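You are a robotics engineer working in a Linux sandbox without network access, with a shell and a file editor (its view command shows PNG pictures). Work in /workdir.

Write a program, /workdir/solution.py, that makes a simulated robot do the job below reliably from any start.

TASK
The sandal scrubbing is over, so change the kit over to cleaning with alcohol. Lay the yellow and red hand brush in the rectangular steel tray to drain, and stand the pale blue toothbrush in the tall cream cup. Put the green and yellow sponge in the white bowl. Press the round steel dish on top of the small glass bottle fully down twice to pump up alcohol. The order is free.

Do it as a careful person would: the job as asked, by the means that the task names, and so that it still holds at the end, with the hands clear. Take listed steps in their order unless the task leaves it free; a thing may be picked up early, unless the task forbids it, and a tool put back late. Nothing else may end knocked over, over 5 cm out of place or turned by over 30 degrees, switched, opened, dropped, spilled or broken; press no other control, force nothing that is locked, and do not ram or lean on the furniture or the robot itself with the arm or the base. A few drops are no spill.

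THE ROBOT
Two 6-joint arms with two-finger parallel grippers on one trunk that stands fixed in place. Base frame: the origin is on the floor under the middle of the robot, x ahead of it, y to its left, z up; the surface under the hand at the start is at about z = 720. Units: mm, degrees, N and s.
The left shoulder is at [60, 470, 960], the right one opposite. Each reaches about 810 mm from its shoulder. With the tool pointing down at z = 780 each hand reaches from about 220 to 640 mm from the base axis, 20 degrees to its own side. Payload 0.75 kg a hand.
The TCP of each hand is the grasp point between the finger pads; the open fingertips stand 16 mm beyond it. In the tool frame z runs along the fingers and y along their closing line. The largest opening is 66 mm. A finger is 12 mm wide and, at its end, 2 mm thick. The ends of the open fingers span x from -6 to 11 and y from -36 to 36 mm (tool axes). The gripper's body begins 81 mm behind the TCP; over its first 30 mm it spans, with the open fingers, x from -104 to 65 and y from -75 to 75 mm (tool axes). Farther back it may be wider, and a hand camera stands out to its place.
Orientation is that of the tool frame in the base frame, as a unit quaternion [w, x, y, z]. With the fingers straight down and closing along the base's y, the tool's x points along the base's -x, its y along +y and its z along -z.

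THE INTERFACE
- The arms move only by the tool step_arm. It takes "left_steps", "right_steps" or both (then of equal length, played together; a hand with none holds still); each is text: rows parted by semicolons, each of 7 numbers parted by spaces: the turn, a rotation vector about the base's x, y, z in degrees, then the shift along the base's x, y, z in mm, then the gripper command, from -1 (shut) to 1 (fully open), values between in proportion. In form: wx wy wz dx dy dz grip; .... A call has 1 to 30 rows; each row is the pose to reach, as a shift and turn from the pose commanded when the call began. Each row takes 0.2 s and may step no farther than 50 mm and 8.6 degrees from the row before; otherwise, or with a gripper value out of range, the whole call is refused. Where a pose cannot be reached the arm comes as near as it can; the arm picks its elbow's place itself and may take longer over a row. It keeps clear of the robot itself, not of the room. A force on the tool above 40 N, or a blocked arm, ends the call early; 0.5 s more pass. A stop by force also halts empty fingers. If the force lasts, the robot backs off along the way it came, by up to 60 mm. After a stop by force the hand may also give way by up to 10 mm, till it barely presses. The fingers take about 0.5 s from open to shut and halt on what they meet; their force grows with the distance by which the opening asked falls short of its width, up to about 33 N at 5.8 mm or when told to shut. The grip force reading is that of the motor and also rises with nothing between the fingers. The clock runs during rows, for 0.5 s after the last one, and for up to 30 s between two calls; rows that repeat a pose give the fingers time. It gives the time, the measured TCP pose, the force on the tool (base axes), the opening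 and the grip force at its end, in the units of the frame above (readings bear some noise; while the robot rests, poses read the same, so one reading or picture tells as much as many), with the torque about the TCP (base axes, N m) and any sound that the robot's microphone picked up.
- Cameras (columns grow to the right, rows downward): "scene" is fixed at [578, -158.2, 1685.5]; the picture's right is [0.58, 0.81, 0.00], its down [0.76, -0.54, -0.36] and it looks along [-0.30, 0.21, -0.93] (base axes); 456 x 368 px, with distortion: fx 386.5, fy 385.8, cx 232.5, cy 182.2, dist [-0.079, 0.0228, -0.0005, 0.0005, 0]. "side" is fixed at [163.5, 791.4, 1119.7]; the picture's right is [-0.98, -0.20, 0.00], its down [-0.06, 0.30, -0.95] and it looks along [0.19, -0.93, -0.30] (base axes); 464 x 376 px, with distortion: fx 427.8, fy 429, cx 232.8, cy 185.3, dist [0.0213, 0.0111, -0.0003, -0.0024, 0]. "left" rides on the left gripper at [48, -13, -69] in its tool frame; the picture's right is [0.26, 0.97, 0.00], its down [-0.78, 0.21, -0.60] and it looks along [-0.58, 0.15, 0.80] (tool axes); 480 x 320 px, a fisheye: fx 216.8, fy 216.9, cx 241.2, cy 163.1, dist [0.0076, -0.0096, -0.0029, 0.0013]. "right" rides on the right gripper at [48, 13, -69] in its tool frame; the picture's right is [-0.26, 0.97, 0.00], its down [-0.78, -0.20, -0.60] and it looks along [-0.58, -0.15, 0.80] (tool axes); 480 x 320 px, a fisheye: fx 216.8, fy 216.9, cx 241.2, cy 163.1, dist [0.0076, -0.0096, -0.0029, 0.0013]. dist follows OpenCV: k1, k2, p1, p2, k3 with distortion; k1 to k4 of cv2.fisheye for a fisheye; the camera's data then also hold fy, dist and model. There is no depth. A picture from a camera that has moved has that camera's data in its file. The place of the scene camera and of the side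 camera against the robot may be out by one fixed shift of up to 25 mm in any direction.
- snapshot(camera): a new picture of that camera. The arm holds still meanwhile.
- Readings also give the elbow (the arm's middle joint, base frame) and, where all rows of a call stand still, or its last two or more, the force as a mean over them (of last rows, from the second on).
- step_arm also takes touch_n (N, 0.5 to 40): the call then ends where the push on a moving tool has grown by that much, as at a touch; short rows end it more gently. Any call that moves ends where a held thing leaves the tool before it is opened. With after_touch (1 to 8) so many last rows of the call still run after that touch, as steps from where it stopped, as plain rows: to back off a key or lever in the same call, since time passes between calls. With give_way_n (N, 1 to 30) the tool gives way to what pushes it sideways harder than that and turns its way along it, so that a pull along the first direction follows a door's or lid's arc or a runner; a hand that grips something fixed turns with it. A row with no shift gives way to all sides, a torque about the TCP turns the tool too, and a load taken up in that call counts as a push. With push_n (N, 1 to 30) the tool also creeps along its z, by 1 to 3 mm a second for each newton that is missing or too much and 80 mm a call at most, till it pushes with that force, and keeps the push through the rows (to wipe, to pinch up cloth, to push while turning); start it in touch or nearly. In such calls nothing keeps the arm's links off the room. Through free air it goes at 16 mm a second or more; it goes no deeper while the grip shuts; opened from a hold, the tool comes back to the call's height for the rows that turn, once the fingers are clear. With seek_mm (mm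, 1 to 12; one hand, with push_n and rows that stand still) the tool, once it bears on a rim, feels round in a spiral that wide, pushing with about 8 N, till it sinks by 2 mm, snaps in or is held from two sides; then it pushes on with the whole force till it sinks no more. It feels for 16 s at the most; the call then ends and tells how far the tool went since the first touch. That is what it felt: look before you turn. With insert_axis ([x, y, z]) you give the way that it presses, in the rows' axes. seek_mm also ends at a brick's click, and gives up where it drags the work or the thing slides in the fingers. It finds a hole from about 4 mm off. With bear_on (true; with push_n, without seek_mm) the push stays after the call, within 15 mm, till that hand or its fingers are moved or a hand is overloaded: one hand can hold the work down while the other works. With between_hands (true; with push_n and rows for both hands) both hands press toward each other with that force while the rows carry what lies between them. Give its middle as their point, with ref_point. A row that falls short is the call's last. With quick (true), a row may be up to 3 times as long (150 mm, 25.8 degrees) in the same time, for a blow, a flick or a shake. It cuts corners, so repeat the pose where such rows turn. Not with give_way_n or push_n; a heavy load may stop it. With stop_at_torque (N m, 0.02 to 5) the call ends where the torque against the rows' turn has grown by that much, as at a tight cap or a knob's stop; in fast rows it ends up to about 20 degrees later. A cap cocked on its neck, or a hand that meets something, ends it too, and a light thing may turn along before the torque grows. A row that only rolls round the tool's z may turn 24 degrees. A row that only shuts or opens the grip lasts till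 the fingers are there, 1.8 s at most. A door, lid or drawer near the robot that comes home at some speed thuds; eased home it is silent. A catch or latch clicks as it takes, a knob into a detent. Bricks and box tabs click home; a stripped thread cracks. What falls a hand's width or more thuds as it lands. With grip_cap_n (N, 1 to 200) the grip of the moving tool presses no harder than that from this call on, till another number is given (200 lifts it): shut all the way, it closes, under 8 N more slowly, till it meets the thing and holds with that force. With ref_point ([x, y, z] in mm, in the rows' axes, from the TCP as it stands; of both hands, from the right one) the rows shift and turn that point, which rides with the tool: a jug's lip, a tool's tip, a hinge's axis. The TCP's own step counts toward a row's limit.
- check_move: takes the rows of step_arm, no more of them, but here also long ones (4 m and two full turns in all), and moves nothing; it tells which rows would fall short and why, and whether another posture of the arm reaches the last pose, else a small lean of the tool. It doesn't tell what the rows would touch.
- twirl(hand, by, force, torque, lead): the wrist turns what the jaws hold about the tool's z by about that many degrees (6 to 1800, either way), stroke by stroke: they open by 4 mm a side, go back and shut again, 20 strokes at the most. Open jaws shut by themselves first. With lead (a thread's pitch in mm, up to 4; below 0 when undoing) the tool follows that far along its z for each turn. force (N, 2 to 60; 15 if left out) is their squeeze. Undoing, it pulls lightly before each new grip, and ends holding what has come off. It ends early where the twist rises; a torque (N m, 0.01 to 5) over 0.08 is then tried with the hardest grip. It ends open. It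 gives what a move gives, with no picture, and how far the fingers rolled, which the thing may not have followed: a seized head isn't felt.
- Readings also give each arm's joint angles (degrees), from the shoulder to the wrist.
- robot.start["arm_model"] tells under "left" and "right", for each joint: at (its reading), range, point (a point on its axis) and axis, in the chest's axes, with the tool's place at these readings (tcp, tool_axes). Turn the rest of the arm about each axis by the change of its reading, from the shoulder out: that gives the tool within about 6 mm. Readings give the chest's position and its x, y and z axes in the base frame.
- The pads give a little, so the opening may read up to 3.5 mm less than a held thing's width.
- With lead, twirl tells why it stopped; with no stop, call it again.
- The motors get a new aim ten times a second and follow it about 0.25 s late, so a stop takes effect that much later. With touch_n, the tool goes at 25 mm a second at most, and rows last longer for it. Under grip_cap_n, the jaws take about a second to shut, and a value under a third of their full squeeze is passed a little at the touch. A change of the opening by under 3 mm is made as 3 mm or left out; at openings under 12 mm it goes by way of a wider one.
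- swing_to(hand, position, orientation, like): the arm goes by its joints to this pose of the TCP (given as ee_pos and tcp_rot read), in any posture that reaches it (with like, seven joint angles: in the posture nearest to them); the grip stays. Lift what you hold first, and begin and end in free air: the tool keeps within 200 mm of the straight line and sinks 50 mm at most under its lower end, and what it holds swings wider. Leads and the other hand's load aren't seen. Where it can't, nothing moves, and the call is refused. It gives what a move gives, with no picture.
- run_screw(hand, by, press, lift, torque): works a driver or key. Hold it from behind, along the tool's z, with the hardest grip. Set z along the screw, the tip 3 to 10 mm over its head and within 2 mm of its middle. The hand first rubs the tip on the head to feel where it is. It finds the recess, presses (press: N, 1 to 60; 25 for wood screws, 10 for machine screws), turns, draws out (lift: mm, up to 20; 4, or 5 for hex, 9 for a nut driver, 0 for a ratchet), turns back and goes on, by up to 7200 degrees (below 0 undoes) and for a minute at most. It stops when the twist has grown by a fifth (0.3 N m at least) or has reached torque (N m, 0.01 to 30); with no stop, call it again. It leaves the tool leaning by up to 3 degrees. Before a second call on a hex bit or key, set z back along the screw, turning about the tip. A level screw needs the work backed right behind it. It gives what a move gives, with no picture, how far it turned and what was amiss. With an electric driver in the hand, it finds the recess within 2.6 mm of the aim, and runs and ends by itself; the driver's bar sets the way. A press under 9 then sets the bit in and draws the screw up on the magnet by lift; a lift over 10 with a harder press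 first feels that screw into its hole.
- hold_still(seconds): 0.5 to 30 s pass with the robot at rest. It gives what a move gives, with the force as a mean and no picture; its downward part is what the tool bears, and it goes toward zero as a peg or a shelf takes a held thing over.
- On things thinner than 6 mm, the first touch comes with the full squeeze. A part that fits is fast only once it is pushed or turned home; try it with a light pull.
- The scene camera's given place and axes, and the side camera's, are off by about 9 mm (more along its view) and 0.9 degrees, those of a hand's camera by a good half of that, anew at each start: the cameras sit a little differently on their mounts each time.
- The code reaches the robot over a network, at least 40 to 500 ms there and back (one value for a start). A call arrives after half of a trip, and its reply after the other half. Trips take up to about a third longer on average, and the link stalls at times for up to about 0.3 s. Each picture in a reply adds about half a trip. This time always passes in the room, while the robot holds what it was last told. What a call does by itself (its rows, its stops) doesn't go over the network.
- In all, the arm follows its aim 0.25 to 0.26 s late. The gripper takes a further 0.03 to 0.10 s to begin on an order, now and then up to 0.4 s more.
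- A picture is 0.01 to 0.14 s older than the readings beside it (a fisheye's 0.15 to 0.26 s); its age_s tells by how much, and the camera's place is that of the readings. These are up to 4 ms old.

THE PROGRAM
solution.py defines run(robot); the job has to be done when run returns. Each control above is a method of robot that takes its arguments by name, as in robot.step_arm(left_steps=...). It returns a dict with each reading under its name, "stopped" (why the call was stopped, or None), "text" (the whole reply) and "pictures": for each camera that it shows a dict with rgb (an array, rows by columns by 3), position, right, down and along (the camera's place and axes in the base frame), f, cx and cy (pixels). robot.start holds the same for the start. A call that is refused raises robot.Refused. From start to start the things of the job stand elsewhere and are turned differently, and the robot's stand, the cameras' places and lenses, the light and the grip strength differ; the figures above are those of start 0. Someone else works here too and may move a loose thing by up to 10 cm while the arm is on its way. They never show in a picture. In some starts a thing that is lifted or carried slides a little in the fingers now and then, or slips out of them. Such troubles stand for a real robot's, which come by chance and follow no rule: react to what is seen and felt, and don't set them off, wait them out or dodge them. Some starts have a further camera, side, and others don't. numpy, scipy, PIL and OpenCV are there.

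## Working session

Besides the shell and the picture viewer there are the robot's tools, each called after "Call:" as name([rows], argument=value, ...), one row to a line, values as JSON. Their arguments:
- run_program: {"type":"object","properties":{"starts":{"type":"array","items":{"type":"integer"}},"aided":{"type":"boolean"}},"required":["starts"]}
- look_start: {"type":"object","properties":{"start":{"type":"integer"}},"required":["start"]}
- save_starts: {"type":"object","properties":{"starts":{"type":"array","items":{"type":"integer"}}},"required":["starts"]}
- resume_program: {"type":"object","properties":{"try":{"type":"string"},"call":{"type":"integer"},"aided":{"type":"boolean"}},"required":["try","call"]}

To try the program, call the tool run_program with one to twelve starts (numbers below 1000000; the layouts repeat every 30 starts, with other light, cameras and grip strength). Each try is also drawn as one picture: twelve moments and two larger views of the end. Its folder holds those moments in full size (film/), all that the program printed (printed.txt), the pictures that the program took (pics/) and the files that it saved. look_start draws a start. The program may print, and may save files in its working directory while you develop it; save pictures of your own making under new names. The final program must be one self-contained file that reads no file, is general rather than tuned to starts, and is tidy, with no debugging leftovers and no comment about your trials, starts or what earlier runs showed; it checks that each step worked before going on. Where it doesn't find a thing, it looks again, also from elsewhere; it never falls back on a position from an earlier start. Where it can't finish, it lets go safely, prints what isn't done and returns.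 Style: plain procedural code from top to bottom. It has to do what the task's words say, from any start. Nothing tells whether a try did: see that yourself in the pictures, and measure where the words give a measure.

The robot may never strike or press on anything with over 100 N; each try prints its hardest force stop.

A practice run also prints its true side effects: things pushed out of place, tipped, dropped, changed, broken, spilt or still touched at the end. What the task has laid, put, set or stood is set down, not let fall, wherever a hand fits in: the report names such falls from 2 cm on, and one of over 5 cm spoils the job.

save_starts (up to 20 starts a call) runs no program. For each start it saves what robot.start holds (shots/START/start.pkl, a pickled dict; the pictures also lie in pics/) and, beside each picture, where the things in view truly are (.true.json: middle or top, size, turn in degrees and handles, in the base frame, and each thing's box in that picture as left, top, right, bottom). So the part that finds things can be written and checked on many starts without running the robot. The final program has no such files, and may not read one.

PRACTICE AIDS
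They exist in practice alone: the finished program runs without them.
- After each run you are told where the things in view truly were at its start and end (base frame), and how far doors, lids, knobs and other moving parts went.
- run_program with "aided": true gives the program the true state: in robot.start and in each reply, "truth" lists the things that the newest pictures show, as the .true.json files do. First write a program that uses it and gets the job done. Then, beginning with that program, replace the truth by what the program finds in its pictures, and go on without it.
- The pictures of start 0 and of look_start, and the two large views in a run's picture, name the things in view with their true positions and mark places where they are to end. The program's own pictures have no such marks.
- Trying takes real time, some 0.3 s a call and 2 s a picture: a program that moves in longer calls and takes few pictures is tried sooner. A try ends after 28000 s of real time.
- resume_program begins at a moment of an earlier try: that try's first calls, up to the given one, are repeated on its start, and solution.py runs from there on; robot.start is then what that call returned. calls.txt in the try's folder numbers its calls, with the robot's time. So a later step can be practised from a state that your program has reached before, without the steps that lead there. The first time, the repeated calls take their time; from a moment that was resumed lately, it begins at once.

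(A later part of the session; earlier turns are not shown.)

```bash
cd /workdir && cat src/c_vision.py
```

```text
# ---------------------------------------------------------------- pictures

def project(picture, camera, points):
    """Pixels of points in a fisheye picture."""
    local = (points - camera[0]) @ camera[1]
    radius = np.hypot(local[..., 0], local[..., 1]) + 1e-9
    angle = np.arctan2(radius, local[..., 2])
    scale = angle * np.polyval([*picture["dist"][3::-1], 1], np.minimum(angle, 1.4) ** 2) / radius
    return local[..., :2] * scale[..., None] * [picture["f"], picture["fy"]] + [picture["cx"], picture["cy"]]


def project_edge(picture, camera, points, tangents):
    """Pixels of points on an edge, and the edge's normals in the picture."""
    pixels = project(picture, camera, points)
    return pixels, unit(project(picture, camera, points + 0.2 * tangents) - pixels) @ [[0, 1], [-1, 0]]


def sample(image, pixels):
    return map_coordinates(image, [pixels[..., 1], pixels[..., 0]], order=1, mode="nearest")


def contrast(kind, inner, middle, outer):
    """How strongly three values across an edge show that kind of edge."""
    if kind == "ridge":
        return middle - np.maximum(inner, outer)
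    if kind == "valley":
        return np.minimum(inner, outer) - middle
    return {"rise": inner - outer, "fall": outer - inner, "any": np.abs(inner - outer)}[kind]


def nearest_edges(image, kind, pixels, normals, reach):
    """The strongest edge within reach along each normal: its pixel and its contrast."""
    offsets = np.arange(-reach - 0.5, reach + 0.6, 0.5)
    across = normals[:, None] * (2.0 if kind in ("ridge", "valley") else 1.25)
    line = pixels[:, None] + normals[:, None] * offsets[:, None]
    score = contrast(kind, sample(image, line - across), sample(image, line), sample(image, line + across))
    best = 1 + (score * (1 - 0.3 * (offsets / reach) ** 2))[:, 1:-1].argmax(1)
    before, peak, after = (score[np.arange(len(best)), best + d] for d in (-1, 0, 1))
    shift = np.clip(0.5 * (before - after) / np.minimum(before - 2 * peak + after, -1e-6), -1, 1)
    return pixels + normals * (offsets[best] + 0.5 * shift)[:, None], peak


def slopes(function, at, step=0.01):
    """A function's value and its Jacobian."""
    value = function(at)
    return value, np.array([(function(at + d) - value) / step for d in np.eye(len(at)) * step]).T


def calibrate_mount(hand, picture):
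    """Places the hand camera on the tool by the outline of the open fingers in this and earlier pictures."""
    state["outlines"][hand].append(np.minimum(picture["rgb"].max(2), 130))
    image = cv2.GaussianBlur(np.max(state["outlines"][hand], 0).astype(np.float32), (0, 0), 0.6)
    place, axes = forward(hand, joints(hand))
    given = axes.T @ (picture["position"] - place)
    u, _, v = np.linalg.svd(axes.T @ np.array([picture["right"], picture["down"], picture["along"]]).T)
    points, tangents = [], []
    for corners, side in zip(FINGER_EDGES, (SIDE[hand], -SIDE[hand])):
        corners = (corners + [0, width(hand) / 2, 0]) * [1, side, 1]
        for a, b, count in zip(corners, corners[1:], (12, 5, 12)):
            points += [a + (b - a) * t for t in (np.arange(count) + 0.8) / (count + 0.6)]
            tangents += [unit(b - a) * side] * count
    points, tangents = np.array(points), np.array(tangents)
    shift = np.zeros(3)
    for reach in (24, 18, 12, 7, 4, 3, 2.5):
        pixels, normals = project_edge(picture, (given + shift, u @ v), points, tangents)
        found, strength = nearest_edges(image, "fall", pixels, normals, reach)
        good = (strength > 18) & (sample(image, found - 3 * normals) < 70)
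        for _ in range(3):
            miss, slope = slopes(lambda s: ((project(picture, (given + s, u @ v), points) - found) * normals).sum(1),
                                 shift)
            weight = good / (1 + (6 * miss / reach) ** 2)
            shift -= np.linalg.solve(slope.T @ (slope * weight[:, None]) + np.eye(3) / 25,
                                     slope.T @ (miss * weight) + shift / 25)
    state["mount"][hand] = (given + shift, u @ v)


def paint_out(mask, picture, camera, points):
    """Blanks the convex hull of these points in a mask."""
    pixels = np.clip(project(picture, camera, points), -2000, 2000).astype(np.int32)
    cv2.fillConvexPoly(mask, cv2.convexHull(pixels), 0)


def bulk_points(name, frame):
    """Points round the foot and the top of a thing that has this frame."""
    rim = rounded(*BULK[name][:3], 12.0)[0]
    return frame[0] + np.vstack([np.c_[rim, np.full(len(rim), z)] for z in (0, BULK[name][3])]) @ frame[1].T


def take_view(hand):
    """A picture of a hand camera, its colour channels and the part that the fingers leave free."""
    picture = state["robot"].snapshot(camera=hand)["pictures"][hand]
    if len(state["outlines"][hand]) < 4 and width(hand) > 64 and not state["held"][hand]:
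        calibrate_mount(hand, picture)
    rgb = picture["rgb"].astype(np.float32)
    rows, columns = np.indices(rgb.shape[:2])
    free = (np.hypot(columns - picture["cx"], rows - picture["cy"]) < 230).astype(np.uint8)
    free[[0, -1]] = 0
    cuts = np.array([[[x, y + width(hand) / 2, z] for x in (x0, x1) for y in (y0, y1)]
                     for z, x0, x1, y0, y1 in FINGER_CUTS])
    for side in (1, -1):
        for a, b in zip(cuts, cuts[1:]):
            paint_out(free, picture, mount_pose(hand), np.vstack([a, b]) * [1, side, 1])
    free = cv2.erode(free, np.ones((5, 5), np.uint8))
    camera = camera_pose(hand)
    grid = np.array([[x, y, TABLE] for x in range(260, 560, 8) for y in range(-520, 520, 8)], float)
    pixels = project(picture, camera, grid)
    pixels = pixels[sample(free, pixels) > 0].astype(int)
    colours = rgb[pixels[:, 1], pixels[:, 0]]
    colours = colours[(np.ptp(colours, axis=1) < 0.25 * colours.mean(1)) & (colours.mean(1) > 55)]
    if len(colours) > 40 or hand not in state["white"]:
        state["white"][hand] = np.median(colours, 0) if len(colours) else np.full(3, 120.0)
    red, green, blue = cv2.split(cv2.GaussianBlur(rgb / state["white"][hand], (0, 0), 0.6).astype(np.float32))
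    light = (red + green + blue) / 3
    channels = dict(light=light, green=2 * np.minimum(green - red, green - blue).clip(0), warm=0.6 * (red - blue),
                    red=np.minimum(red - green, 2.5 * (red - green) - 1.5 * (red - blue)).clip(0),
                    blue=1.5 * (blue - red).clip(0, 0.4) + 0.3 * light,
                    teal=cv2.GaussianBlur((green - red).clip(-0.05, 0.12), (0, 0), 0.8))
    return dict(hand=hand, picture=picture, free=free, channels=channels)


def free_for(view, name):
    """The part of a picture in which nothing is known to stand in front of this thing."""
    free = view["free"].copy()
    camera = camera_pose(view["hand"])
    for other in state["known"] - {name}:
        nearer = np.linalg.norm(where(other)[:2] - camera[0][:2]) < np.linalg.norm(where(name)[:2] - camera[0][:2])
        if BULK[other][3] > 50 and (BULK[name][3] < 50 or nearer):
            paint_out(free, view["picture"], camera, bulk_points(other, frame_of(other)))
    hand = view["hand"]
    if state["held"][hand]:
        paint_out(free, view["picture"], mount_pose(hand),
                  bulk_points(state["held"][hand], invert(state["grasp"][hand])))
    return free


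def edge_points(group, pose, lens):
    """An outline's points and tangents in the base frame, and which of them show to a camera at this place."""
    turn = rot([0, 0, pose[2]])[:2, :2]
    points, normals = group["points"] @ turn.T + pose[:2], group["normals"] @ turn.T
    slant = ((lens[:2] - points) * normals).sum(1) / (lens[2] - group["far"])
    height = group["far"] + (group["near"] - group["far"]) * np.clip(0.5 + 4 * slant, 0, 1)
    return (np.c_[points, height], np.c_[-normals[:, 1], normals[:, 0], np.zeros(len(points))],
            (slant > group["slants"][0]) & (slant < group["slants"][1]))


def search(view, name, free, middle, half, yaws):
    """Slides a thing's outline over a top view of the table; gives the pose that fits best."""
    camera = camera_pose(view["hand"])
    cell = 1 if name == "pump" else 2
    border = int(np.hypot(*BULK[name][:2])) // 2 * 2 + 4
    half = np.ceil(np.asarray(half) / 2).astype(int) * 2
    xs, ys = (middle[k] + np.arange(-half[k] - border, half[k] + border + cell) for k in (0, 1))
    layers = []
    for group in EDGES[name]:
        plane = np.stack([*np.meshgrid(xs, ys, indexing="ij"), np.zeros((len(xs), len(ys)))], -1)
        pixels = project(view["picture"], camera, plane + UP * (group["far"] + group["near"]) / 2).astype(np.float32)
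        top = cv2.remap(view["channels"][group["channel"]], pixels, None, cv2.INTER_LINEAR)
        seen = cv2.remap(free, pixels, None, cv2.INTER_NEAREST).astype(np.float32)
        gap = float(np.clip((camera[0][2] - group["far"]) / 95, 1.5, 4.0))
        maps = []
        for k in range(16):
            dx, dy = gap * heading(22.5 * k)[:2]
            inner, outer = (cv2.warpAffine(top, np.array([[1, 0, s * dy], [0, 1, s * dx]]), top.shape[::-1])
                            for s in (1, -1))
            strength = np.clip(contrast(group["kind"], inner, top, outer) / group["least"] - 0.5, 0, 1)
            strength = cv2.dilate(strength * seen, np.ones((cell + 1, cell + 1), np.uint8))
            slant = (camera[0] - plane) @ heading(22.5 * k) / (camera[0][2] - group["far"])
            shown = (slant > group["slants"][0]) & (slant < group["slants"][1])
            maps.append(np.ascontiguousarray(((strength - 0.35) * seen * shown)[::cell, ::cell]))
        layers.append(maps)
    rows, columns = 2 * half // cell + 1
    best = (-np.inf, None)
    for yaw in yaws:
        turn = rot([0, 0, yaw])[:2, :2]
        total = np.zeros((rows, columns), np.float32)
        for group, maps in zip(EDGES[name], layers):
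            normals = group["normals"] @ turn.T
            bins = np.round(np.degrees(np.arctan2(normals[:, 1], normals[:, 0])) / 22.5).astype(int) % 16
            for (i, j), k in zip(np.round((group["points"] @ turn.T + border) / cell).astype(int), bins):
                total += maps[k][i:i + rows, j:j + columns]
        i, j = np.unravel_index(total.argmax(), total.shape)
        if total[i, j] > best[0]:
            best = (total[i, j], np.array([middle[0] - half[0] + i * cell, middle[1] - half[1] + j * cell, yaw]))
    return best[1]


def match(view, name, free, camera, pose, reach):
    """Edges of the picture near a thing's outline: for each point its pixel, normal and flags."""
    parts = []
    for group in EDGES[name]:
        points, tangents, shown = edge_points(group, pose, camera[0])
        pixels, normals = project_edge(view["picture"], camera, points, tangents)
        found, strength = nearest_edges(view["channels"][group["channel"]], group["kind"], pixels, normals, reach)
        seen = shown & (sample(free, pixels) > 0) & (sample(free, found) > 0)
        parts.append((found, normals, shown, seen, seen & (strength > group["least"])))
    return [np.concatenate(column) for column in zip(*parts)]


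def misses(view, name, camera, pose, matched):
    """How many pixels each outline point lies off the edge that it was matched with."""
    points = np.vstack([edge_points(group, pose, camera[0])[0] for group in EDGES[name]])
    return ((project(view["picture"], camera, points) - matched[0]) * matched[1]).sum(1)


def refine(view, slots, sightings):
    """Fits the given entries of the estimate to the edges matched for each thing; changes nothing."""
    prior, mean = state["mean"], state["mean"].copy()
    information = np.linalg.inv(state["cov"])
    sightings = dict(sightings)
    for reach in (0, 0, 4, 2.5, 2):
        def all_misses(values):
            trial = mean.copy()
            trial[slots] = values
            camera = camera_pose(view["hand"], trial)
            return np.concatenate([misses(view, name, camera, trial[SLOT[name]], matched)
                                   for name, (_, matched) in sightings.items()])
        if reach:
            camera = camera_pose(view["hand"], mean)
            sightings = {name: (free, match(view, name, free, camera, mean[SLOT[name]], reach))
                         for name, (free, _) in sightings.items()}
        miss, slope = slopes(all_misses, mean[slots])
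        weight = np.concatenate([matched[4] * 60 / len(matched[4]) for _, matched in sightings.values()])
        weight = weight / (1 + (4 * miss / reach) ** 2) if reach else weight
        normal, gradient = information.copy(), information @ (mean - prior)
        normal[np.ix_(slots, slots)] += slope.T @ (slope * weight[:, None])
        gradient[slots] += slope.T @ (miss * weight)
        mean -= np.linalg.solve(normal, gradient)
    return mean, np.linalg.inv(normal), sightings


def align(view, name, free, placing, spread):
    """Fits the few values by which placing() gives a camera and a thing's pose.

    Gives them, the matched edges, the share of the outline that is seen and the share of that which fits."""
    values, spread = np.zeros(len(spread)), np.array(spread, float)
    for reach in (5, 3, 2):
        matched = match(view, name, free, *placing(values), reach)
        for _ in range(2):
            miss, slope = slopes(lambda v: misses(view, name, *placing(v), matched), values)
            weight = matched[4] / (1 + (3 * miss / reach) ** 2)
            values -= np.linalg.solve(slope.T @ (slope * weight[:, None]) + np.diag(spread ** -2),
                                      slope.T @ (miss * weight) + values / spread ** 2)
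    shown, seen, fits = matched[2], matched[3], matched[4] & (np.abs(miss) < 1.0)
    return values, (*matched[:4], fits), seen.sum() / max(shown.sum(), 1), fits.sum() / max(seen.sum(), 1)


def sight(view, name, free, middle, half, yaws):
    """Looks for a thing in a part of the table: its pose, matched edges, share seen and share that fits."""
    pose = search(view, name, free, middle, half, yaws)
    lens, lens_axes = camera_pose(view["hand"])
    pivot = np.r_[pose[:2], TABLE]

    def placing(values):
        leaned = combine((pivot + UP * values[5], rot([values[3], values[4], 0])), (lens - pivot, lens_axes))
        return leaned, pose + values[:3]

    doubt = np.sqrt(np.diag(state["cov"])[SLOT[view["hand"]][3:6]]).mean()
    values, *rest = align(view, name, free, placing, [10, 10, 10, 0.3 + doubt, 0.3 + doubt, 2 + 3 * doubt])
    return pose + values[:3], *rest


def share_in_view(view, name, free):
    """How much of a known thing's outline should show in a picture."""
    camera = camera_pose(view["hand"])
    points, _, shown = (np.concatenate(column) for column in
                        zip(*[edge_points(group, where(name), camera[0]) for group in EDGES[name]]))
    if np.linalg.norm(points.mean(0) - camera[0]) > SIGHT[name]:
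        return 0.0
    return float(np.mean(sample(free, project(view["picture"], camera, points[shown]))))


def recognise(view, name, free):
    """Finds a thing where it was last seen, else near there, else anywhere in view; or gives None."""
    lens = camera_pose(view["hand"])[0]
    middle, half, near = np.array([430.0, np.clip(lens[1], -200, 200)]), (210, 320), None
    if name in state["known"]:
        share = share_in_view(view, name, free)
        if share < 0.3:
            return None
        doubt = np.sqrt(np.diag(state["cov"])[SLOT[view["hand"]][3:5]].sum())
        room = 10 + 0.04 * doubt * np.linalg.norm(lens - np.r_[where(name)[:2], TABLE])
        turns = np.arange(-9, 10, 3) if SYMMETRY[name] else np.zeros(1)
        near = sight(view, name, free, where(name)[:2], (room, room), where(name)[2] + turns)
        near = near if near[2] > 0.3 and near[3] > GOOD_FIT[name] else None
        if share < 0.6 or (near and near[3] > GOOD_FIT[name] + 0.12):
            return near
        middle, half = where(name)[:2], (130, 130)
    wide = sight(view, name, free, middle, half, np.arange(0, SYMMETRY[name] or 1, 4.0))
    if (wide[2] > 0.65 and wide[3] > GOOD_FIT[name] and np.linalg.norm(lens - np.r_[wide[0][:2], TABLE]) < SIGHT[name]
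            and (not near or wide[2] * wide[3] > 1.15 * near[2] * near[3])):
        return wide
    steep = np.linalg.norm(lens[:2] - middle) < 0.6 * (lens[2] - TABLE)
    if not near and name in state["known"] and share > 0.7 and steep:
        state["known"].remove(name)
        state["hints"][name] = (GOOD_FIT[name], middle)
    if not near and wide[2] * wide[3] > state["hints"].get(name, [0.6 * GOOD_FIT[name]])[0]:
        state["hints"][name] = (wide[2] * wide[3], wide[0][:2])
    return near


def look(hand):
    """Brings the estimate up to date with a picture of this hand's camera; gives the things that it shows."""
    forget(SLOT[hand][12:], 0, HAND_SPREAD[12:])
    state["cov"] += np.diag(DRIFT ** 2)
    view = take_view(hand)
    sightings = {}
    for name in THINGS:
        if name in state["stowed"] or name in state["held"].values():
            continue
        free = free_for(view, name)
        found = recognise(view, name, free)
        if not found:
            continue
        sightings[name] = (free, found[1])
        moved = name not in state["known"] or np.abs(found[0] - where(name)).max() > 45
        if not moved:
            change = refine(view, np.r_[SLOT[hand], SLOT[name]], {name: sightings[name]})[0] - state["mean"]
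            moved = change @ np.linalg.solve(state["cov"], change) > 25
        if moved:
            forget(SLOT[name], found[0], [60, 60, 20])
    if sightings:
        slots = np.concatenate([SLOT[hand], *(SLOT[name] for name in sightings)])
        state["mean"], state["cov"], _ = refine(view, slots, sightings)
        state["known"] |= set(sightings)
    state["view"] = view
    return set(sightings)
```

```bash
cd /workdir && cat src/d_motion.py src/e_tasks.py
```

```text
# ---------------------------------------------------------------- moving the soft arms

GIVE = np.array([0.3, 0.38, 0.2, 0.7, 0.38, 2.0])  # degrees that each joint yields per N m


def levers(hand, q):
    """For each joint, the tool's shift in metres and its turn for one radian."""
    place, axes = forward(hand, q)
    moved = [forward(hand, q + change) for change in np.eye(6) * 0.01]
    return np.array([np.r_[(p - place) / 1000 / np.radians(0.01), rotvec(a @ axes.T) / 0.01] for p, a in moved])


def force(hand):
    reading = state["reading"]
    return np.array(reading.get(hand + "_mean force", reading[hand + "_ft_force"]), float)


def torques(hand):
    """What the motors give beyond the arm's weight."""
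    q = joints(hand)
    lever = forward(hand, q)[1][:, 2] * HAND_LENGTH / 1000
    return -levers(hand, q) @ np.r_[force(hand), state["reading"][hand + "_moment"] - np.cross(lever, force(hand))]


def friction(q, change):
    """The torques that it takes to move the joints on by this change."""
    reach = UPPER_ARM * np.sin(np.radians(q[1] + ARM_BEND)) + FOREARM * np.sin(np.radians(q[1] + q[2]))
    shoulder = 0.3 + 0.0034 * reach if change[1] > 0 else 0.35 + 0.007 * reach
    elbow = (1.7 if change[2] > 0 else 2.1) * np.sin(np.radians(q[1] + q[2]))
    return np.array([0.35, shoulder, elbow, 0.09, 0.33, 0.04]) * np.clip(change / 0.08, -1, 1)


def command(hand, aims, last=None, **options):
    """Sends joint aims as rows of poses, starting from the last aim or the one that the motors' torques show."""
    last = joints(hand) + GIVE * torques(hand) if last is None else last
    poses = [forward(hand, last)]
    for aim in aims:
        place, axes = forward(hand, aim)
        count = int(max(np.linalg.norm(place - poses[-1][0]) / 44, np.linalg.norm(rotvec(axes @ poses[-1][1].T)) / 7.5))
        poses += [forward(hand, q) for q in np.linspace(last, aim, count + 2)[1:]]
        last = aim
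    grip = state["opening"][hand] / 33 - 1
    for first in range(0, len(poses) - 1, 30):
        (origin, frame), *part = poses[first:first + 31]
        rows = [[*rotvec(axes @ frame.T), *(place - origin), grip] for place, axes in part]
        text = ";".join(" ".join(f"{number:.3f}" for number in row) for row in rows)
        note(state["robot"].step_arm(**{hand + "_steps": text}, **options))
        stopped, name = state["reading"]["stopped"], state["held"][hand]
        if name and ("left the tool" in (stopped or "") or width(hand) < WIDTHS[name][0]):
            state["held"][hand] = None
            raise Trouble(f"the {name} slipped out of the fingers")
        if stopped:
            return False
    return True


def follow(hand, path):
    """Takes the joints along a list of readings, allowing for their friction; then eases off."""
    drag = [GIVE * friction(q, q - before) for q, before in zip(path, [joints(hand), *path])]
    aims = [q + lead for q, lead in zip(path, drag)]
    return command(hand, aims + [aims[-1]] + [path[-1] + 0.6 * drag[-1]] * 2)


def trace(hand, poses, step):
    """Moves the tool straight from pose to pose, by at most this many millimetres a row."""
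    path = []
    for (start, frame), (place, axes) in zip([tool_pose(hand), *poses], poses):
        turn = rotvec(axes @ frame.T)
        count = 1 + int(max(np.linalg.norm(place - start) / step, np.linalg.norm(turn) / min(step, 6)))
        path += [joints_for(hand, start + (place - start) * t, rot(turn * t) @ frame)
                 for t in np.arange(1, count + 1) / count]
    return follow(hand, path)


def line(hand, place, axes, step=25.0):
    return trace(hand, [(place, axes)], step)


def settle(hand, place, axes, tolerance=1.5, step=25.0):
    """Moves straight to a pose and corrects till the readings agree; the shoulder sticks on tiny moves."""
    for _ in range(5):
        shift, turn = place - tool_pose(hand)[0], rotvec(axes @ tool_pose(hand)[1].T)
        if np.linalg.norm(shift) < tolerance and np.linalg.norm(turn) < 1 + tolerance:
            return True
        change = joints_for(hand, place, axes) - joints(hand)
        if abs(change[1]) < 0.55 and np.abs(change).max() < 3:
            weights = np.array([1, 1, 1, 0.07, 0.07, 0.07])
            others = (levers(hand, joints(hand)) * weights * np.array([[1], [0], [1], [1], [1], [1]])).T
            change = np.linalg.lstsq(others, np.r_[np.degrees(shift / 1000), turn] * weights, rcond=None)[0]
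            follow(hand, [joints(hand) + change])
        else:
            line(hand, place, axes, step)
    return np.linalg.norm(tool_pose(hand)[0] - place) < 3 * tolerance


def set_opening(hand, opening, rows=5, **options):
    """Opens or shuts the fingers where the tool stands."""
    if opening != state["opening"][hand]:
        state["opening"][hand] = float(opening)
        command(hand, [joints(hand) + 0.5 * GIVE * torques(hand)] * rows, **options)


# ---------------------------------------------------------------- keeping clear

def box(low, high, step=13.0):
    """Points on the faces of a box."""
    ticks = [np.linspace(a, b, 2 + int((b - a) / step)) for a, b in zip(low, high)]
    points = np.stack(np.meshgrid(*ticks), -1).reshape(-1, 3)
    return points[((points == low) | (points == high)).any(1)]


BODY = np.vstack([box((-25, -75, -105), (30, 75, -81)), box((30, -25, -90), (66, 25, -67)),
                  box((-110, -25, -135), (-30, 25, -92))])
FINGER = np.vstack([np.linspace(a, b, 4) for a, b in zip(*[
    [[x, y, z] for z, x0, x1, y0, y1 in cuts for x in (x0, (x0 + x1) / 2, x1) for y in (y0, y1)]
    for cuts in (FINGER_CUTS[:-1], FINGER_CUTS[1:])])])
PLATFORM = (200.0, 835.0)  # front edge and top of the robot's own stand


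def hand_points(opening):
    finger = FINGER + [0, opening / 2, 0]
    return np.vstack([BODY, finger, finger * [1, -1, 1]])


def distance_to(name, points):
    """How far points lie outside the room that a thing takes up; of an empty vessel only the wall counts."""
    length, breadth, radius, height = BULK[name]
    origin, frame = frame_of(name)
    points = (points - origin) @ frame
    corner = np.abs(points[:, :2]) - [length - radius, breadth - radius]
    beside = np.linalg.norm(corner.clip(0), axis=1) + corner.max(1).clip(max=0) - radius
    above = points[:, 2] - height - (95 if name == "cup" and name in state["stowed"] else 0)
    if name in GOAL.values() and name not in state["stowed"]:
        beside = np.maximum(beside, -beside - 2 + 0.15 * above.clip(max=0))
    return np.hypot(beside.clip(0), above.clip(0)) + np.maximum(beside, above).clip(max=0)


def clearance(points, ignored):
    """The least distance of these points from the robot's stand and from the things, but for the ignored ones."""
    gaps = [np.maximum(points[:, 0] - PLATFORM[0], points[:, 2] - PLATFORM[1])]
    gaps += [distance_to(name, points) for name in state["known"] - set(ignored)]
    return float(np.min(gaps))


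def carried_points(hand):
    """Points on the hand and on what it holds, in the tool's frame."""
    points = hand_points(max(width(hand), state["opening"][hand]))
    if state["held"][hand]:
        points = np.vstack([points, bulk_points(state["held"][hand], invert(state["grasp"][hand]))])
    return points


def raised(points, place, axes):
    """The place at or above this one at which all these points of the tool pass over everything."""
    over_cup = "cup" in state["stowed"]
    return np.r_[place[:2], max(place[2], TABLE + (215 if over_cup else 125) - (points @ axes[2]).min())]


def rise(hand):
    """Lifts the tool straight up till it is clear of everything."""
    for _ in range(3):
        place, axes = tool_pose(hand)
        top = raised(carried_points(hand), place, axes)
        if top[2] < place[2] + 10 or line(hand, top, axes):
            return


def travel(hand, place, axes, tolerance=3.0):
    """Takes the tool to a pose by way of a safe height, the wrist turning the way its joints allow."""
    for _ in range(3):
        start, frame = tool_pose(hand)
        if np.linalg.norm((place - start)[:2]) < 20 and np.linalg.norm(rotvec(axes @ frame.T)) < 15:
            return settle(hand, place, axes, tolerance)
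        rise(hand)
        points = carried_points(hand)
        start, top = tool_pose(hand)[0], raised(points, place, axes)
        first, last = joints(hand), joints_for(hand, top, axes)
        count = 1 + int(max(np.linalg.norm(top - start) / 32, np.abs(last - first).max() / 6.5))
        error, path = state["mean"][SLOT[hand]], []
        for t in np.arange(1, count) / count:
            middle, turned = forward(hand, first + (last - first) * t + error[:6])
            middle[2] = start[2] + (top[2] - start[2]) * t
            path.append(joints_for(hand, raised(points, middle, turned), turned))
        if follow(hand, path + [last]):
            settle(hand, top, axes, max(tolerance, 5.0))
    raise Trouble(f"the {hand} arm was stopped on its way")


def park(hand):
    place = np.array([300.0, -420 * SIDE[hand], 1020.0])
    if np.linalg.norm(tool_pose(hand)[0] - place) > 40:
        travel(hand, place, DOWN, 25.0)


def strain(hand, place, axes, points, ignored=()):
    """How ill a pose suits a hand: by its joints' limits, there and at a safe height, and by what is near."""
    angles = np.array([joints_for(hand, at, axes) for at in (place, raised(points, place, axes))])
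    room = min((angles - LIMITS[:, 0]).min(), (LIMITS[:, 1] - angles).min())
    if room < 0:
        return np.inf
    points = place + points @ axes.T
    gap = min(clearance(points, ignored), points[:len(BODY), 2].min() - TABLE - 15)
    return 0.05 * max(15 - room, 0) ** 2 + 0.03 * max(58 - angles[:, 2].min(), 0) ** 2 + 0.2 * max(18 - gap, 0) ** 2
# ---------------------------------------------------------------- finding things

def leaning(hand, spot, tilts, yaws):
    """Tool orientations that lean away from the shoulder by these tilts, each with how little it is liked."""
    outward = unit((spot - SHOULDER[hand]) * [1, 1, 0])
    for tilt, yaw in product(tilts, yaws):
        yield 0.01 * tilt ** 2 + 0.0005 * yaw ** 2, rot(np.cross(outward, UP) * tilt) @ rot([0, 0, yaw]) @ DOWN


def inspect(spot, hands=HANDS, distance=270):
    """Brings the best placed hand camera over a spot of the table and looks; gives the things seen."""
    spot, choices = np.r_[spot[:2], TABLE], [(np.inf, None, None, None)]
    for hand in hands:
        points = carried_points(hand)
        sight_line = unit(np.array([-0.2, 0.75 * SIDE[hand] if state["held"][hand] else 0, 1]))
        for cost, axes in leaning(hand, spot, range(0, 46, 9), range(-120, 121, 30)):
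            place = raised(points, spot - axes @ (mount_pose(hand)[0] + distance * sight_line), axes)
            cost += strain(hand, place, axes, points) + 40 * (sight_line @ axes[2] + 1)
            choices.append((cost + 0.02 * np.linalg.norm(place - tool_pose(hand)[0]), hand, place, axes))
    _, hand, place, axes = min(choices, key=lambda choice: choice[0])
    if not hand:
        return set()
    park(OTHER[hand])
    travel(hand, place, axes, 12.0)
    return look(hand)


def sweep(hand, x, z, yaw):
    """Looks over a hand's half of the table from three places in a row."""
    axes = rot([0, 0, yaw * SIDE[hand]]) @ DOWN
    park(OTHER[hand])
    for y in (330, 200, 70):
        place = np.array([x, -y * SIDE[hand], z])
        if reachable(hand, place, axes):
            travel(hand, place, axes, 25.0)
            look(hand)


def find(*names):
    """Looks where these things may have been glimpsed, then all over the table, till they are found."""
    for (x, z, yaw), hand in product(((340, 990, 0), (440, 990, 0), (330, 970, 70), (450, 970, -70)), HANDS):
        for name in names:
            if name not in state["known"] and name in state["hints"]:
                inspect(state["hints"].pop(name)[1])
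        if set(names) <= state["known"]:
            return
        sweep(hand, x, z, yaw)
    if not set(names) <= state["known"]:
        raise Trouble(f"the {' and the '.join(set(names) - state['known'])} could not be found")


# ---------------------------------------------------------------- choosing how to hold and to set down

# Where along each thing it may be held, the fingertips' height, the opening before the grip and its force.
HOLD = {"sponge": dict(along=(0, 12, -12), height=13.0, opening=66.0, force=8),
        "brush": dict(along=(12, 25), height=7.0, opening=52.0, force=200),
        "toothbrush": dict(along=(18,), height=1.0, opening=30.0, force=200)}


def grasps(name):
    """Tool poses in the thing's own frame, each with how little it is liked."""
    hold = HOLD[name]
    liked, pitches = (24, range(-8, 33, 8)) if name == "toothbrush" else (0, range(-30, 31, 10))
    for along, flip, pitch, roll in product(hold["along"], (0, 180), pitches, (0, -6, 6, -12, 12)):
        axes = rot([roll, 0, 0]) @ rot([0, pitch, 0]) @ rot([0, 0, flip]) @ DOWN
        height = hold["height"] + 6 * abs(axes[2, 0]) + hold["opening"] / 2 * abs(axes[2, 1])
        cost = 0.1 * abs(along - hold["along"][0]) + 0.01 * (pitch - liked) ** 2 + 0.15 * roll ** 2
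        blind = name == "toothbrush" and not flip
        yield cost + 15 * blind, (np.array([along, 0, height]) - axes @ TIP, axes)


def rests(name):
    """Poses in which the thing may be let go, in the frame of its vessel, each with how little it is liked."""
    if name == "brush":
        for flip, yaw in product((0, 180), (0, -18, 18)):
            axes = rot([0, 0, flip + yaw]) @ rot([0, 3, 0])
            yield 0.03 * abs(yaw), (axes @ [-25, 0, 0] + UP * 4, axes)
    elif name == "sponge":
        for yaw, pitch, roll in product(range(0, 360, 20), (0, -10, 10), (0, -8, 8)):
            axes = rot([0, 0, yaw]) @ rot([0, pitch, 0]) @ rot([roll, 0, 0])
            yield 0.05 * pitch ** 2 + 0.1 * roll ** 2, (UP * 33 - axes @ (UP * 16), axes)
    else:
        for yaw, lean, spin in product(range(0, 360, 15), (20, 12), (0, -25, 25)):
            axes = rot([0, 0, yaw]) @ rot([0, lean - 90, 0]) @ rot([spin, 0, 0])
            yield 0.2 * (20 - lean) + 0.004 * spin ** 2, (UP * 11 - 12 * heading(yaw) - axes @ [-88, 0, 4], axes)


def best_rest(hand, name, grasp, bound=np.inf):
    """The best pose in which this hand can let the thing go, if it is better than the bound."""
    goal, gripper = GOAL[name], hand_points(HOLD[name]["opening"])
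    points = np.vstack([gripper, bulk_points(name, invert(grasp))])
    frame, best = frame_of(goal), (bound, None)
    for cost, rest in rests(name):
        place, axes = combine(combine(frame, rest), grasp)
        cost += 0.002 * np.degrees(np.arccos(-axes[2, 2])) ** 2
        if cost < best[0] and reachable(hand, place, axes):
            cost += strain(hand, place, axes, points, (name, goal))
            cost += 0.6 * max(5 - distance_to(goal, place + gripper @ axes.T).min(), 0) ** 2
            best = min(best, (cost, rest), key=lambda choice: choice[0])
    return best


def best_grasp(name):
    """The hand and the grasp with which the thing is best taken and set down."""
    points = hand_points(HOLD[name]["opening"])
    choices = [(cost + strain(hand, *combine(frame_of(name), grasp), points, (name,)), hand, grasp)
               for hand in HANDS for cost, grasp in grasps(name)]
    best = (np.inf, None, None)
    for cost, hand, grasp in sorted(choices, key=lambda choice: choice[0]):
        if cost < min(best[0], 150):
            more, rest = best_rest(hand, name, grasp, best[0] - cost)
            if rest:
                best = (cost + more, hand, grasp)
    if not best[1]:
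        raise Trouble(f"no hand can take the {name} to the {GOAL[name]}")
    say('plan', name, best[1], best[0], best[2][0], rotvec(best[2][1] @ DOWN.T))
    return best[1:]


# ---------------------------------------------------------------- taking and setting down

def close_in(hand, name, pose, heights):
    """Comes down over a pose in a thing's frame by stages, and makes sure at each that the thing is still there."""
    for height in heights:
        before = where(name)
        place, axes = combine(frame_of(name), pose)
        travel(hand, place + UP * height, axes, 1.0 + height / 30)
        seen = look(hand)
        say(name, height, name in seen, 'off', (tool_pose(hand)[0] - combine(frame_of(name), pose)[0]) @ frame_of(name)[1], force(hand))
        if name not in seen or np.abs(where(name) - before)[:3 if SYMMETRY[name] else 2].max() > 8 + height / 8:
            raise Trouble(f"the {name} is not where it was")


def hooked(grasp, side, y, lift, roll):
    """The grasp, rolled so that the finger on one side is the lower, with that finger's tip at this y."""
    tip = TIP + [0, 33 * np.sign(side * grasp[1][1, 1]), 0]
    place, axes = grasp[0] + grasp[1] @ tip, rot([-side * roll, 0, 0]) @ grasp[1]
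    return np.array([place[0], side * y, lift]) - axes @ tip, axes


def straddle(hand, grasp):
    """The sponge is as wide as the open fingers: one finger goes down beside it and draws it under the other."""
    side = min((1, -1), key=lambda side: 100 * side * grasp[1][1, 2] + strain(
        hand, *combine(frame_of("sponge"), hooked(grasp, side, 38, 24, 12)), hand_points(66), ("sponge",)))
    close_in(hand, "sponge", hooked(grasp, side, 38, 24, 12), (100, 45, 18))
    frame = frame_of("sponge")
    settle(hand, *combine(frame, hooked(grasp, side, 38, 24, 12)), 1.0, 5)
    trace(hand, [combine(frame, hooked(grasp, side, *stage)) for stage in ((31, 24, 12), (27, 24, 0), (26, 17, 0))], 1.2)
    if "sponge" not in look(hand):
        raise Trouble("the sponge did not come between the fingers")


def pick(name):
    """Takes a thing up; gives the hand that holds it."""
    find(name, GOAL[name])
    hand, grasp = best_grasp(name)
    park(OTHER[hand])
    set_opening(hand, HOLD[name]["opening"])
    if name == "sponge":
        straddle(hand, grasp)
    else:
        close_in(hand, name, grasp, (110, 60, 34))
    close_in(hand, name, grasp, (0,))
    tip = combine(invert(frame_of(name)), combine(tool_pose(hand), (TIP, np.eye(3))))[0]
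    axes = rot([-np.degrees(np.arcsin(grasp[1][2, 1] * np.sign(grasp[1][1, 1]))), 0, 0]) @ grasp[1]
    state["grasp"][hand] = (tip * [1, 0, 1] - axes @ TIP, axes)
    set_opening(hand, 0, 8, grip_cap_n=HOLD[name]["force"])
    say('width', width(hand), state["reading"][hand + "_grasp_force"])
    if not WIDTHS[name][0] < width(hand) < WIDTHS[name][1]:
        set_opening(hand, HOLD[name]["opening"], grip_cap_n=200)
        raise Trouble(f"the fingers did not close on the {name}")
    state["held"][hand] = name
    state["known"].discard(name)
    state["hints"].pop(name, None)
    look(hand)
    rise(hand)
    say('width', width(hand), state["reading"][hand + "_grasp_force"])
    look(hand)
    return hand


def put(hand, name):
    goal = GOAL[name]
    find(goal)
    park(OTHER[hand])
    say('inspect', inspect(where(goal), [hand]))
    cost, rest = best_rest(hand, name, state["grasp"][hand])
    say('rest', cost, rest[0], rotvec(rest[1]))
    for height in (BULK[goal][3] + 50, BULK[goal][3] + 5, BULK[goal][3] / 2, 0):
        place, axes = combine(combine(frame_of(goal), rest), state["grasp"][hand])
        travel(hand, place + UP * height, axes, 1.5 + height / 40)
        seen = look(hand)
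        say(goal, height, seen, 'off', tool_pose(hand)[0] - place, force(hand), width(hand))
    state["held"][hand] = None
    set_opening(hand, HOLD[name]["opening"], grip_cap_n=200)
    state["stowed"] |= {name, goal}
    state["known"].add(goal)
    look(hand)
    place, axes = tool_pose(hand)
    line(hand, place - 45 * axes[:, 2], axes, 8)
    look(hand)
    set_opening(hand, 66)
    inspect(where(goal), [hand], 300 if name == "toothbrush" else 240)


def stow(name):
    holders = [hand for hand in HANDS if state["held"][hand] == name]
    put(holders[0] if holders else pick(name), name)


# ---------------------------------------------------------------- pumping

DISH = np.array([0.0, 0.0, 99.0])  # the middle of the pump's dish, from the bottle's foot
STROKE = 6.0


def press(hand, place, axes):
    """Presses with more and more force till the dish sinks no farther; gives how far it sank."""
    settle(hand, place + UP * 8, axes, 1.0)
    q = joints_for(hand, place - UP * 2, axes)
    touch = q + GIVE * friction(q, q - joints(hand))
    last, heights = None, []
    for newtons in (0, 6, 12, 16, 20, 24, 27, 30, 33, 36):
        aim = touch - GIVE * levers(hand, q)[:, 2] * newtons
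        going, last = command(hand, [aim] * 4, last), aim
        say(newtons, 'tip', tool_pose(hand)[0] - place, 'F', force(hand))
        if not going:
            break
        heights.append(tool_pose(hand)[0][2])
        sunk = heights[0] - heights[-1]
        if sunk > 2 * STROKE or (sunk > STROKE - 1 and heights[-3:][0] - heights[-1] < 0.6):
            break
    line(hand, place + UP * 16, axes, 5)
    return heights[0] - min(heights) if heights else 0.0


def pump():
    find("pump")
    spot = frame_of("pump")[0] + DISH
    _, hand, axes = min(((3 * cost + strain(hand, spot - axes @ TIP, axes, hand_points(0), ("pump",)), hand, axes)
                         for hand in HANDS for cost, axes in leaning(hand, spot, range(0, 21, 5), range(-90, 91, 45))),
                        key=lambda choice: choice[0])
    park(OTHER[hand])
    set_opening(hand, 0)
    heights = (110, 55, 25)
    while state["strokes"] < 2:
        close_in(hand, "pump", combine(invert((np.zeros(3), frame_of("pump")[1])), (DISH - axes @ TIP, axes)), heights)
        sunk = press(hand, frame_of("pump")[0] + DISH - axes @ TIP, axes)
        say('sunk', sunk)
        if not STROKE - 2.5 < sunk < 2 * STROKE:
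            raise Trouble(f"the pump's dish sank by {sunk:.1f} mm")
        state["strokes"] += 1
        heights = (25,)
    rise(hand)
    set_opening(hand, 66)


# ---------------------------------------------------------------- the job

def run(robot):
    begin(robot)
    for hand in HANDS:
        park(hand)
        look(hand)
    for hand in HANDS:
        sweep(hand, 320, 1000, 0)
    for step, *names in ((pump,), (stow, "brush"), (stow, "sponge"), (stow, "toothbrush")):
        ckpt(names)
        for _ in range(4):
            try:
                step(*names)
                break
            except Trouble as trouble:
                print(trouble)
                for hand in HANDS:
                    rise(hand)
    for hand in HANDS:
        park(hand)
```

```bash
cd /workdir && cat dev/harness.py dev/build.sh dev/says.py dev/pm.py dev/tr.py dev/plan.py dev/exp7.py
```

```text
# ---- development only
import pickle, traceback, time
np.set_printoptions(suppress=True, linewidth=200, precision=1)
LOG = []
class Proxy:
    def __init__(self, robot): self.r = robot; self.start = robot.start; self.Refused = robot.Refused; LOG.append(('start', {}, robot.start))
    def __getattr__(self, name):
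        def call(**k):
            out = getattr(self.r, name)(**k); LOG.append((name, k, out))
            if out.get('stopped'): say('STOPPED', out['stopped'])
            for l in out.get('text', '').split('\n'):
                if 'sound' in l or 'hear' in l: say('SOUND', l)
            return out
        return call
def ncalls(): return sum(e[0] not in ('start', 'say', 'est', 'ckpt') for e in LOG)
def say(*a):
    t = f'[{ncalls()}] ' + ' '.join(str(np.round(x, 1)) if isinstance(x, (float, np.ndarray)) else str(x) for x in a); LOG.append(('say', t, None))
import copy
def ckpt(tag=''):
    LOG.append(("ckpt", ncalls(), copy.deepcopy({k: v for k, v in state.items() if k not in ("robot", "view")}))); say('CKPT', tag)
def restore(robot, run, n):
    k = 0; state["opening"] = {}
    for e in pickle.load(open(f'/workdir/runs/{run}/log.pkl', 'rb')):
        if e[0] == 'ckpt': state.update(e[2])
        elif e[0] == 'est':
            if e[1] in HANDS: state.update({q: v for q, v in e[2].items() if q in ('mean', 'cov', 'known', 'held', 'grasp', 'stowed')})
        elif e[0] not in ('start', 'say'):
            k += 1
            if k > n: break
            if e[0] == 'step_arm':
                note(e[2])
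                for h in HANDS:
                    if h + '_steps' in e[1]: state['opening'][h] = 33 * (1 + float(e[1][h + '_steps'].split()[-1]))
    state['robot'] = robot; ckpt()
def truth(name, *cams):
    for c in cams or ('scene',):
        for t in state['robot'].snapshot(camera=c).get('truth', []):
            if name in t['name']: return {q: t[q] for q in t if q in ('centre', 'yaw', 'tilt', 'top_z', 'corners')}
_look = look
def look(hand, *a):
    known = set(state['known']); before = {n: where(n) for n in known}
    out = _look(hand, *a)
    LOG.append(('est', hand, dict(mean=state['mean'].copy(), cov=state['cov'].copy(), stowed=set(state['stowed']), cam=camera_pose(hand), tool=tool_pose(hand), seen=out, known=set(state['known']), held=dict(state['held']), grasp=dict(state['grasp']))))
    if known - state['known']: say('LOST', known - state['known'])
    for n in known & state['known']:
        d = where(n) - before[n]
        if np.linalg.norm(d[:2]) > 12: say('JUMP', n, d)
    return out
_follow = follow
def follow(hand, path, *a, **k):
    q, t = joints(hand), torques(hand); out = _follow(hand, path, *a, **k)
    LOG.append(('est', 'follow', dict(hand=hand, q=q, t=t, path=np.array(path), q1=joints(hand), t1=torques(hand)))); return out
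_run = run
_print = print
def print(*a): say('PRINT', *a); _print(*a)
def run(robot):
    t = time.time()
    try: (experiment if 'experiment' in globals() else _run)(Proxy(robot))
    except BaseException: _print(traceback.format_exc()[-900:]); say(traceback.format_exc())
    finally:
        say('real time', round(time.time() - t)); pickle.dump(LOG, open('log.pkl', 'wb'))
#!/bin/bash
# usage: build.sh [experiment file] | build.sh final
cd /workdir
if [ "$1" = final ]; then cat src/[a-z]_*.py > solution.py; else cat src/[a-z]_*.py dev/harness.py $1 > solution.py; fi
python3 -m py_compile solution.py && rm -rf __pycache__
import sys,pickle,glob
for run in sys.argv[1:]:
    print('==',run)
    for e in pickle.load(open(run+'/log.pkl','rb')):
        if e[0]=='say': print(e[1])
# pm.py cols scale run:a-b ... : montage over several runs
import sys,pickle,cv2,numpy as np; sys.path.insert(0,'/workdir/dev')
from mont import mont
ims=[]; lab=[]
for spec in sys.argv[3:]:
    run,rs=spec.split(':')
    L=[e for e in pickle.load(open(f'/workdir/runs/{run}/log.pkl','rb')) if e[0] not in ('say','est','ckpt')]
    for a in rs.split(','):
        lo,hi=(a.split('-')+[a])[:2]
        for k in range(int(lo),min(int(hi)+1,len(L))):
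            for c,p in L[k][2].get('pictures',{}).items():
                ims.append(cv2.resize((255*(p['rgb'][...,::-1]/255.)**.7).astype(np.uint8),(480,320)) if c not in('left','right') else (255*(p['rgb'][...,::-1]/255.)**.7).astype(np.uint8)); lab.append(f'{run[9:]}/{k}')
mont(ims,'/workdir/view/a.png',int(sys.argv[1]),float(sys.argv[2]),lab)
# tr.py run name from to: truth of a thing over the calls, beside the tool's readings
import sys; sys.path.insert(0,'/workdir/dev')
from lib import *
L=calls(load(sys.argv[1])); names=sys.argv[2].split(',')
for k in range(int(sys.argv[3]),min(int(sys.argv[4])+1,len(L))):
    n,a,o=L[k]
    if n=='step_arm':
        h='left' if 'left_steps' in a else 'right'; last=o
        if len(sys.argv)>5: print(k,h,'rows',a[h+'_steps'].count(';')+1,'t',o['time'],o[h+'_ee_pos'],o[h+'_width'],o[h+'_grasp_force'],o['stopped'] or '')
    else:
        for t in o.get('truth',[]):
            if NM.get(t['name']) in names: print(k,NM[t['name']],{q:t[q] for q in t if q in('centre','yaw','tilt','foot_top_z','top_z','now')})
import sys; sys.path.insert(0,'/workdir/dev')
from replay import *
from lay import layout
rb=Fake(); rb.start=pickle.load(open('/workdir/shots/0/start.pkl','rb'))
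def setup(s,rng=None,moved=None):
    begin(rb); T=layout(s)
    for n in THINGS:
        state['mean'][SLOT[n]]=T[n]; state['known'].add(n)
if __name__=='__main__':
    say=lambda *a:None
    import lib; lib.say=say
    for s in range(20):
        setup(s); out=[]
        for n in GOAL:
            t=time.time()
            try:
                h,g=best_grasp(n); c,r=best_rest(h,n,g); p,A=combine(combine(frame_of(GOAL[n]),r),g)
                c0=strain(h,*combine(frame_of(n),g),hand_points(HOLD[n]['opening']),(n,))
                pitch=np.degrees(np.arcsin(g[1][0,2])); roll=np.degrees(np.arcsin(g[1][2,1]))
                out.append(f"{n[:3]} {h[0]} {c0:.0f}+{c:.0f} x{(g[0]+g[1]@TIP)[0]:.0f} f{int(g[1][0,0]>0)} p{-pitch:.0f} r{roll:.0f} ({time.time()-t:.0f}s)")
            except Trouble as e: out.append(str(e))
            state['known'].discard(n); state['stowed']|={n,GOAL[n]}
        print(s,' | '.join(out))
def experiment(robot):
    begin(robot); h = 'right'
    for y in (-70, -200):
        travel(h, np.array([320., y, 1000]), DOWN, 25); look(h)
    if where('sponge')[2] > 90: state['mean'][SLOT['sponge'][2]] -= 180
    s0 = [t for t in robot.start['truth'] if t['name'] == 'sponge'][0]['centre'][1]
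    #        x, y, z, yaw, roll, opening
    V = {-220: [(0, 0, 18, 0, 0, 44), (0, 0, 12, 0, 0, 44), (0, 0, 14, 90, 0, 60)],
         -170: [(0, 18, 16, 0, 0, 42), (0, 18, 11, 0, 0, 42), (0, 12, 13, 0, 0, 52)],
         -107: [(33, 18, 10, 45, 0, 64), (31, 16, 10, 45, 0, 66), (36, 12, 10, 30, 0, 66)]}[int(s0)]
    for x, y, z, yaw, roll, opening in V:
        set_opening(h, opening, grip_cap_n=200)
        axes = rot([0, 0, yaw]) @ DOWN; g = (np.array([x, y, z]) - axes @ TIP, axes)
        try: close_in(h, 'sponge', g, (100, 45))
        except Trouble: _print('lost'); return
        p, A = combine(frame_of('sponge'), g)
        settle(h, p + UP * (38 - z), A, 1); line(h, p, A, 3); settle(h, p, A, 2); t0 = truth('sponge', h); zz = tool_pose(h)[0][2] - p[2]
        set_opening(h, 0, 8, grip_cap_n=15); t1 = truth('sponge', h); w = width(h)
        line(h, p + UP * 40, A, 5); t2 = truth('sponge', h); w2 = width(h)
        _print((x, y, z, yaw, opening), round(zz, 1), t0['centre'], t1['centre'], w, t2['centre'], t2['top_z'], w2)
        line(h, p + UP * 12, A, 5); set_opening(h, opening, grip_cap_n=200); line(h, p + UP * 90, A, 10); state['known'].add('sponge'); look(h); look(h)
```

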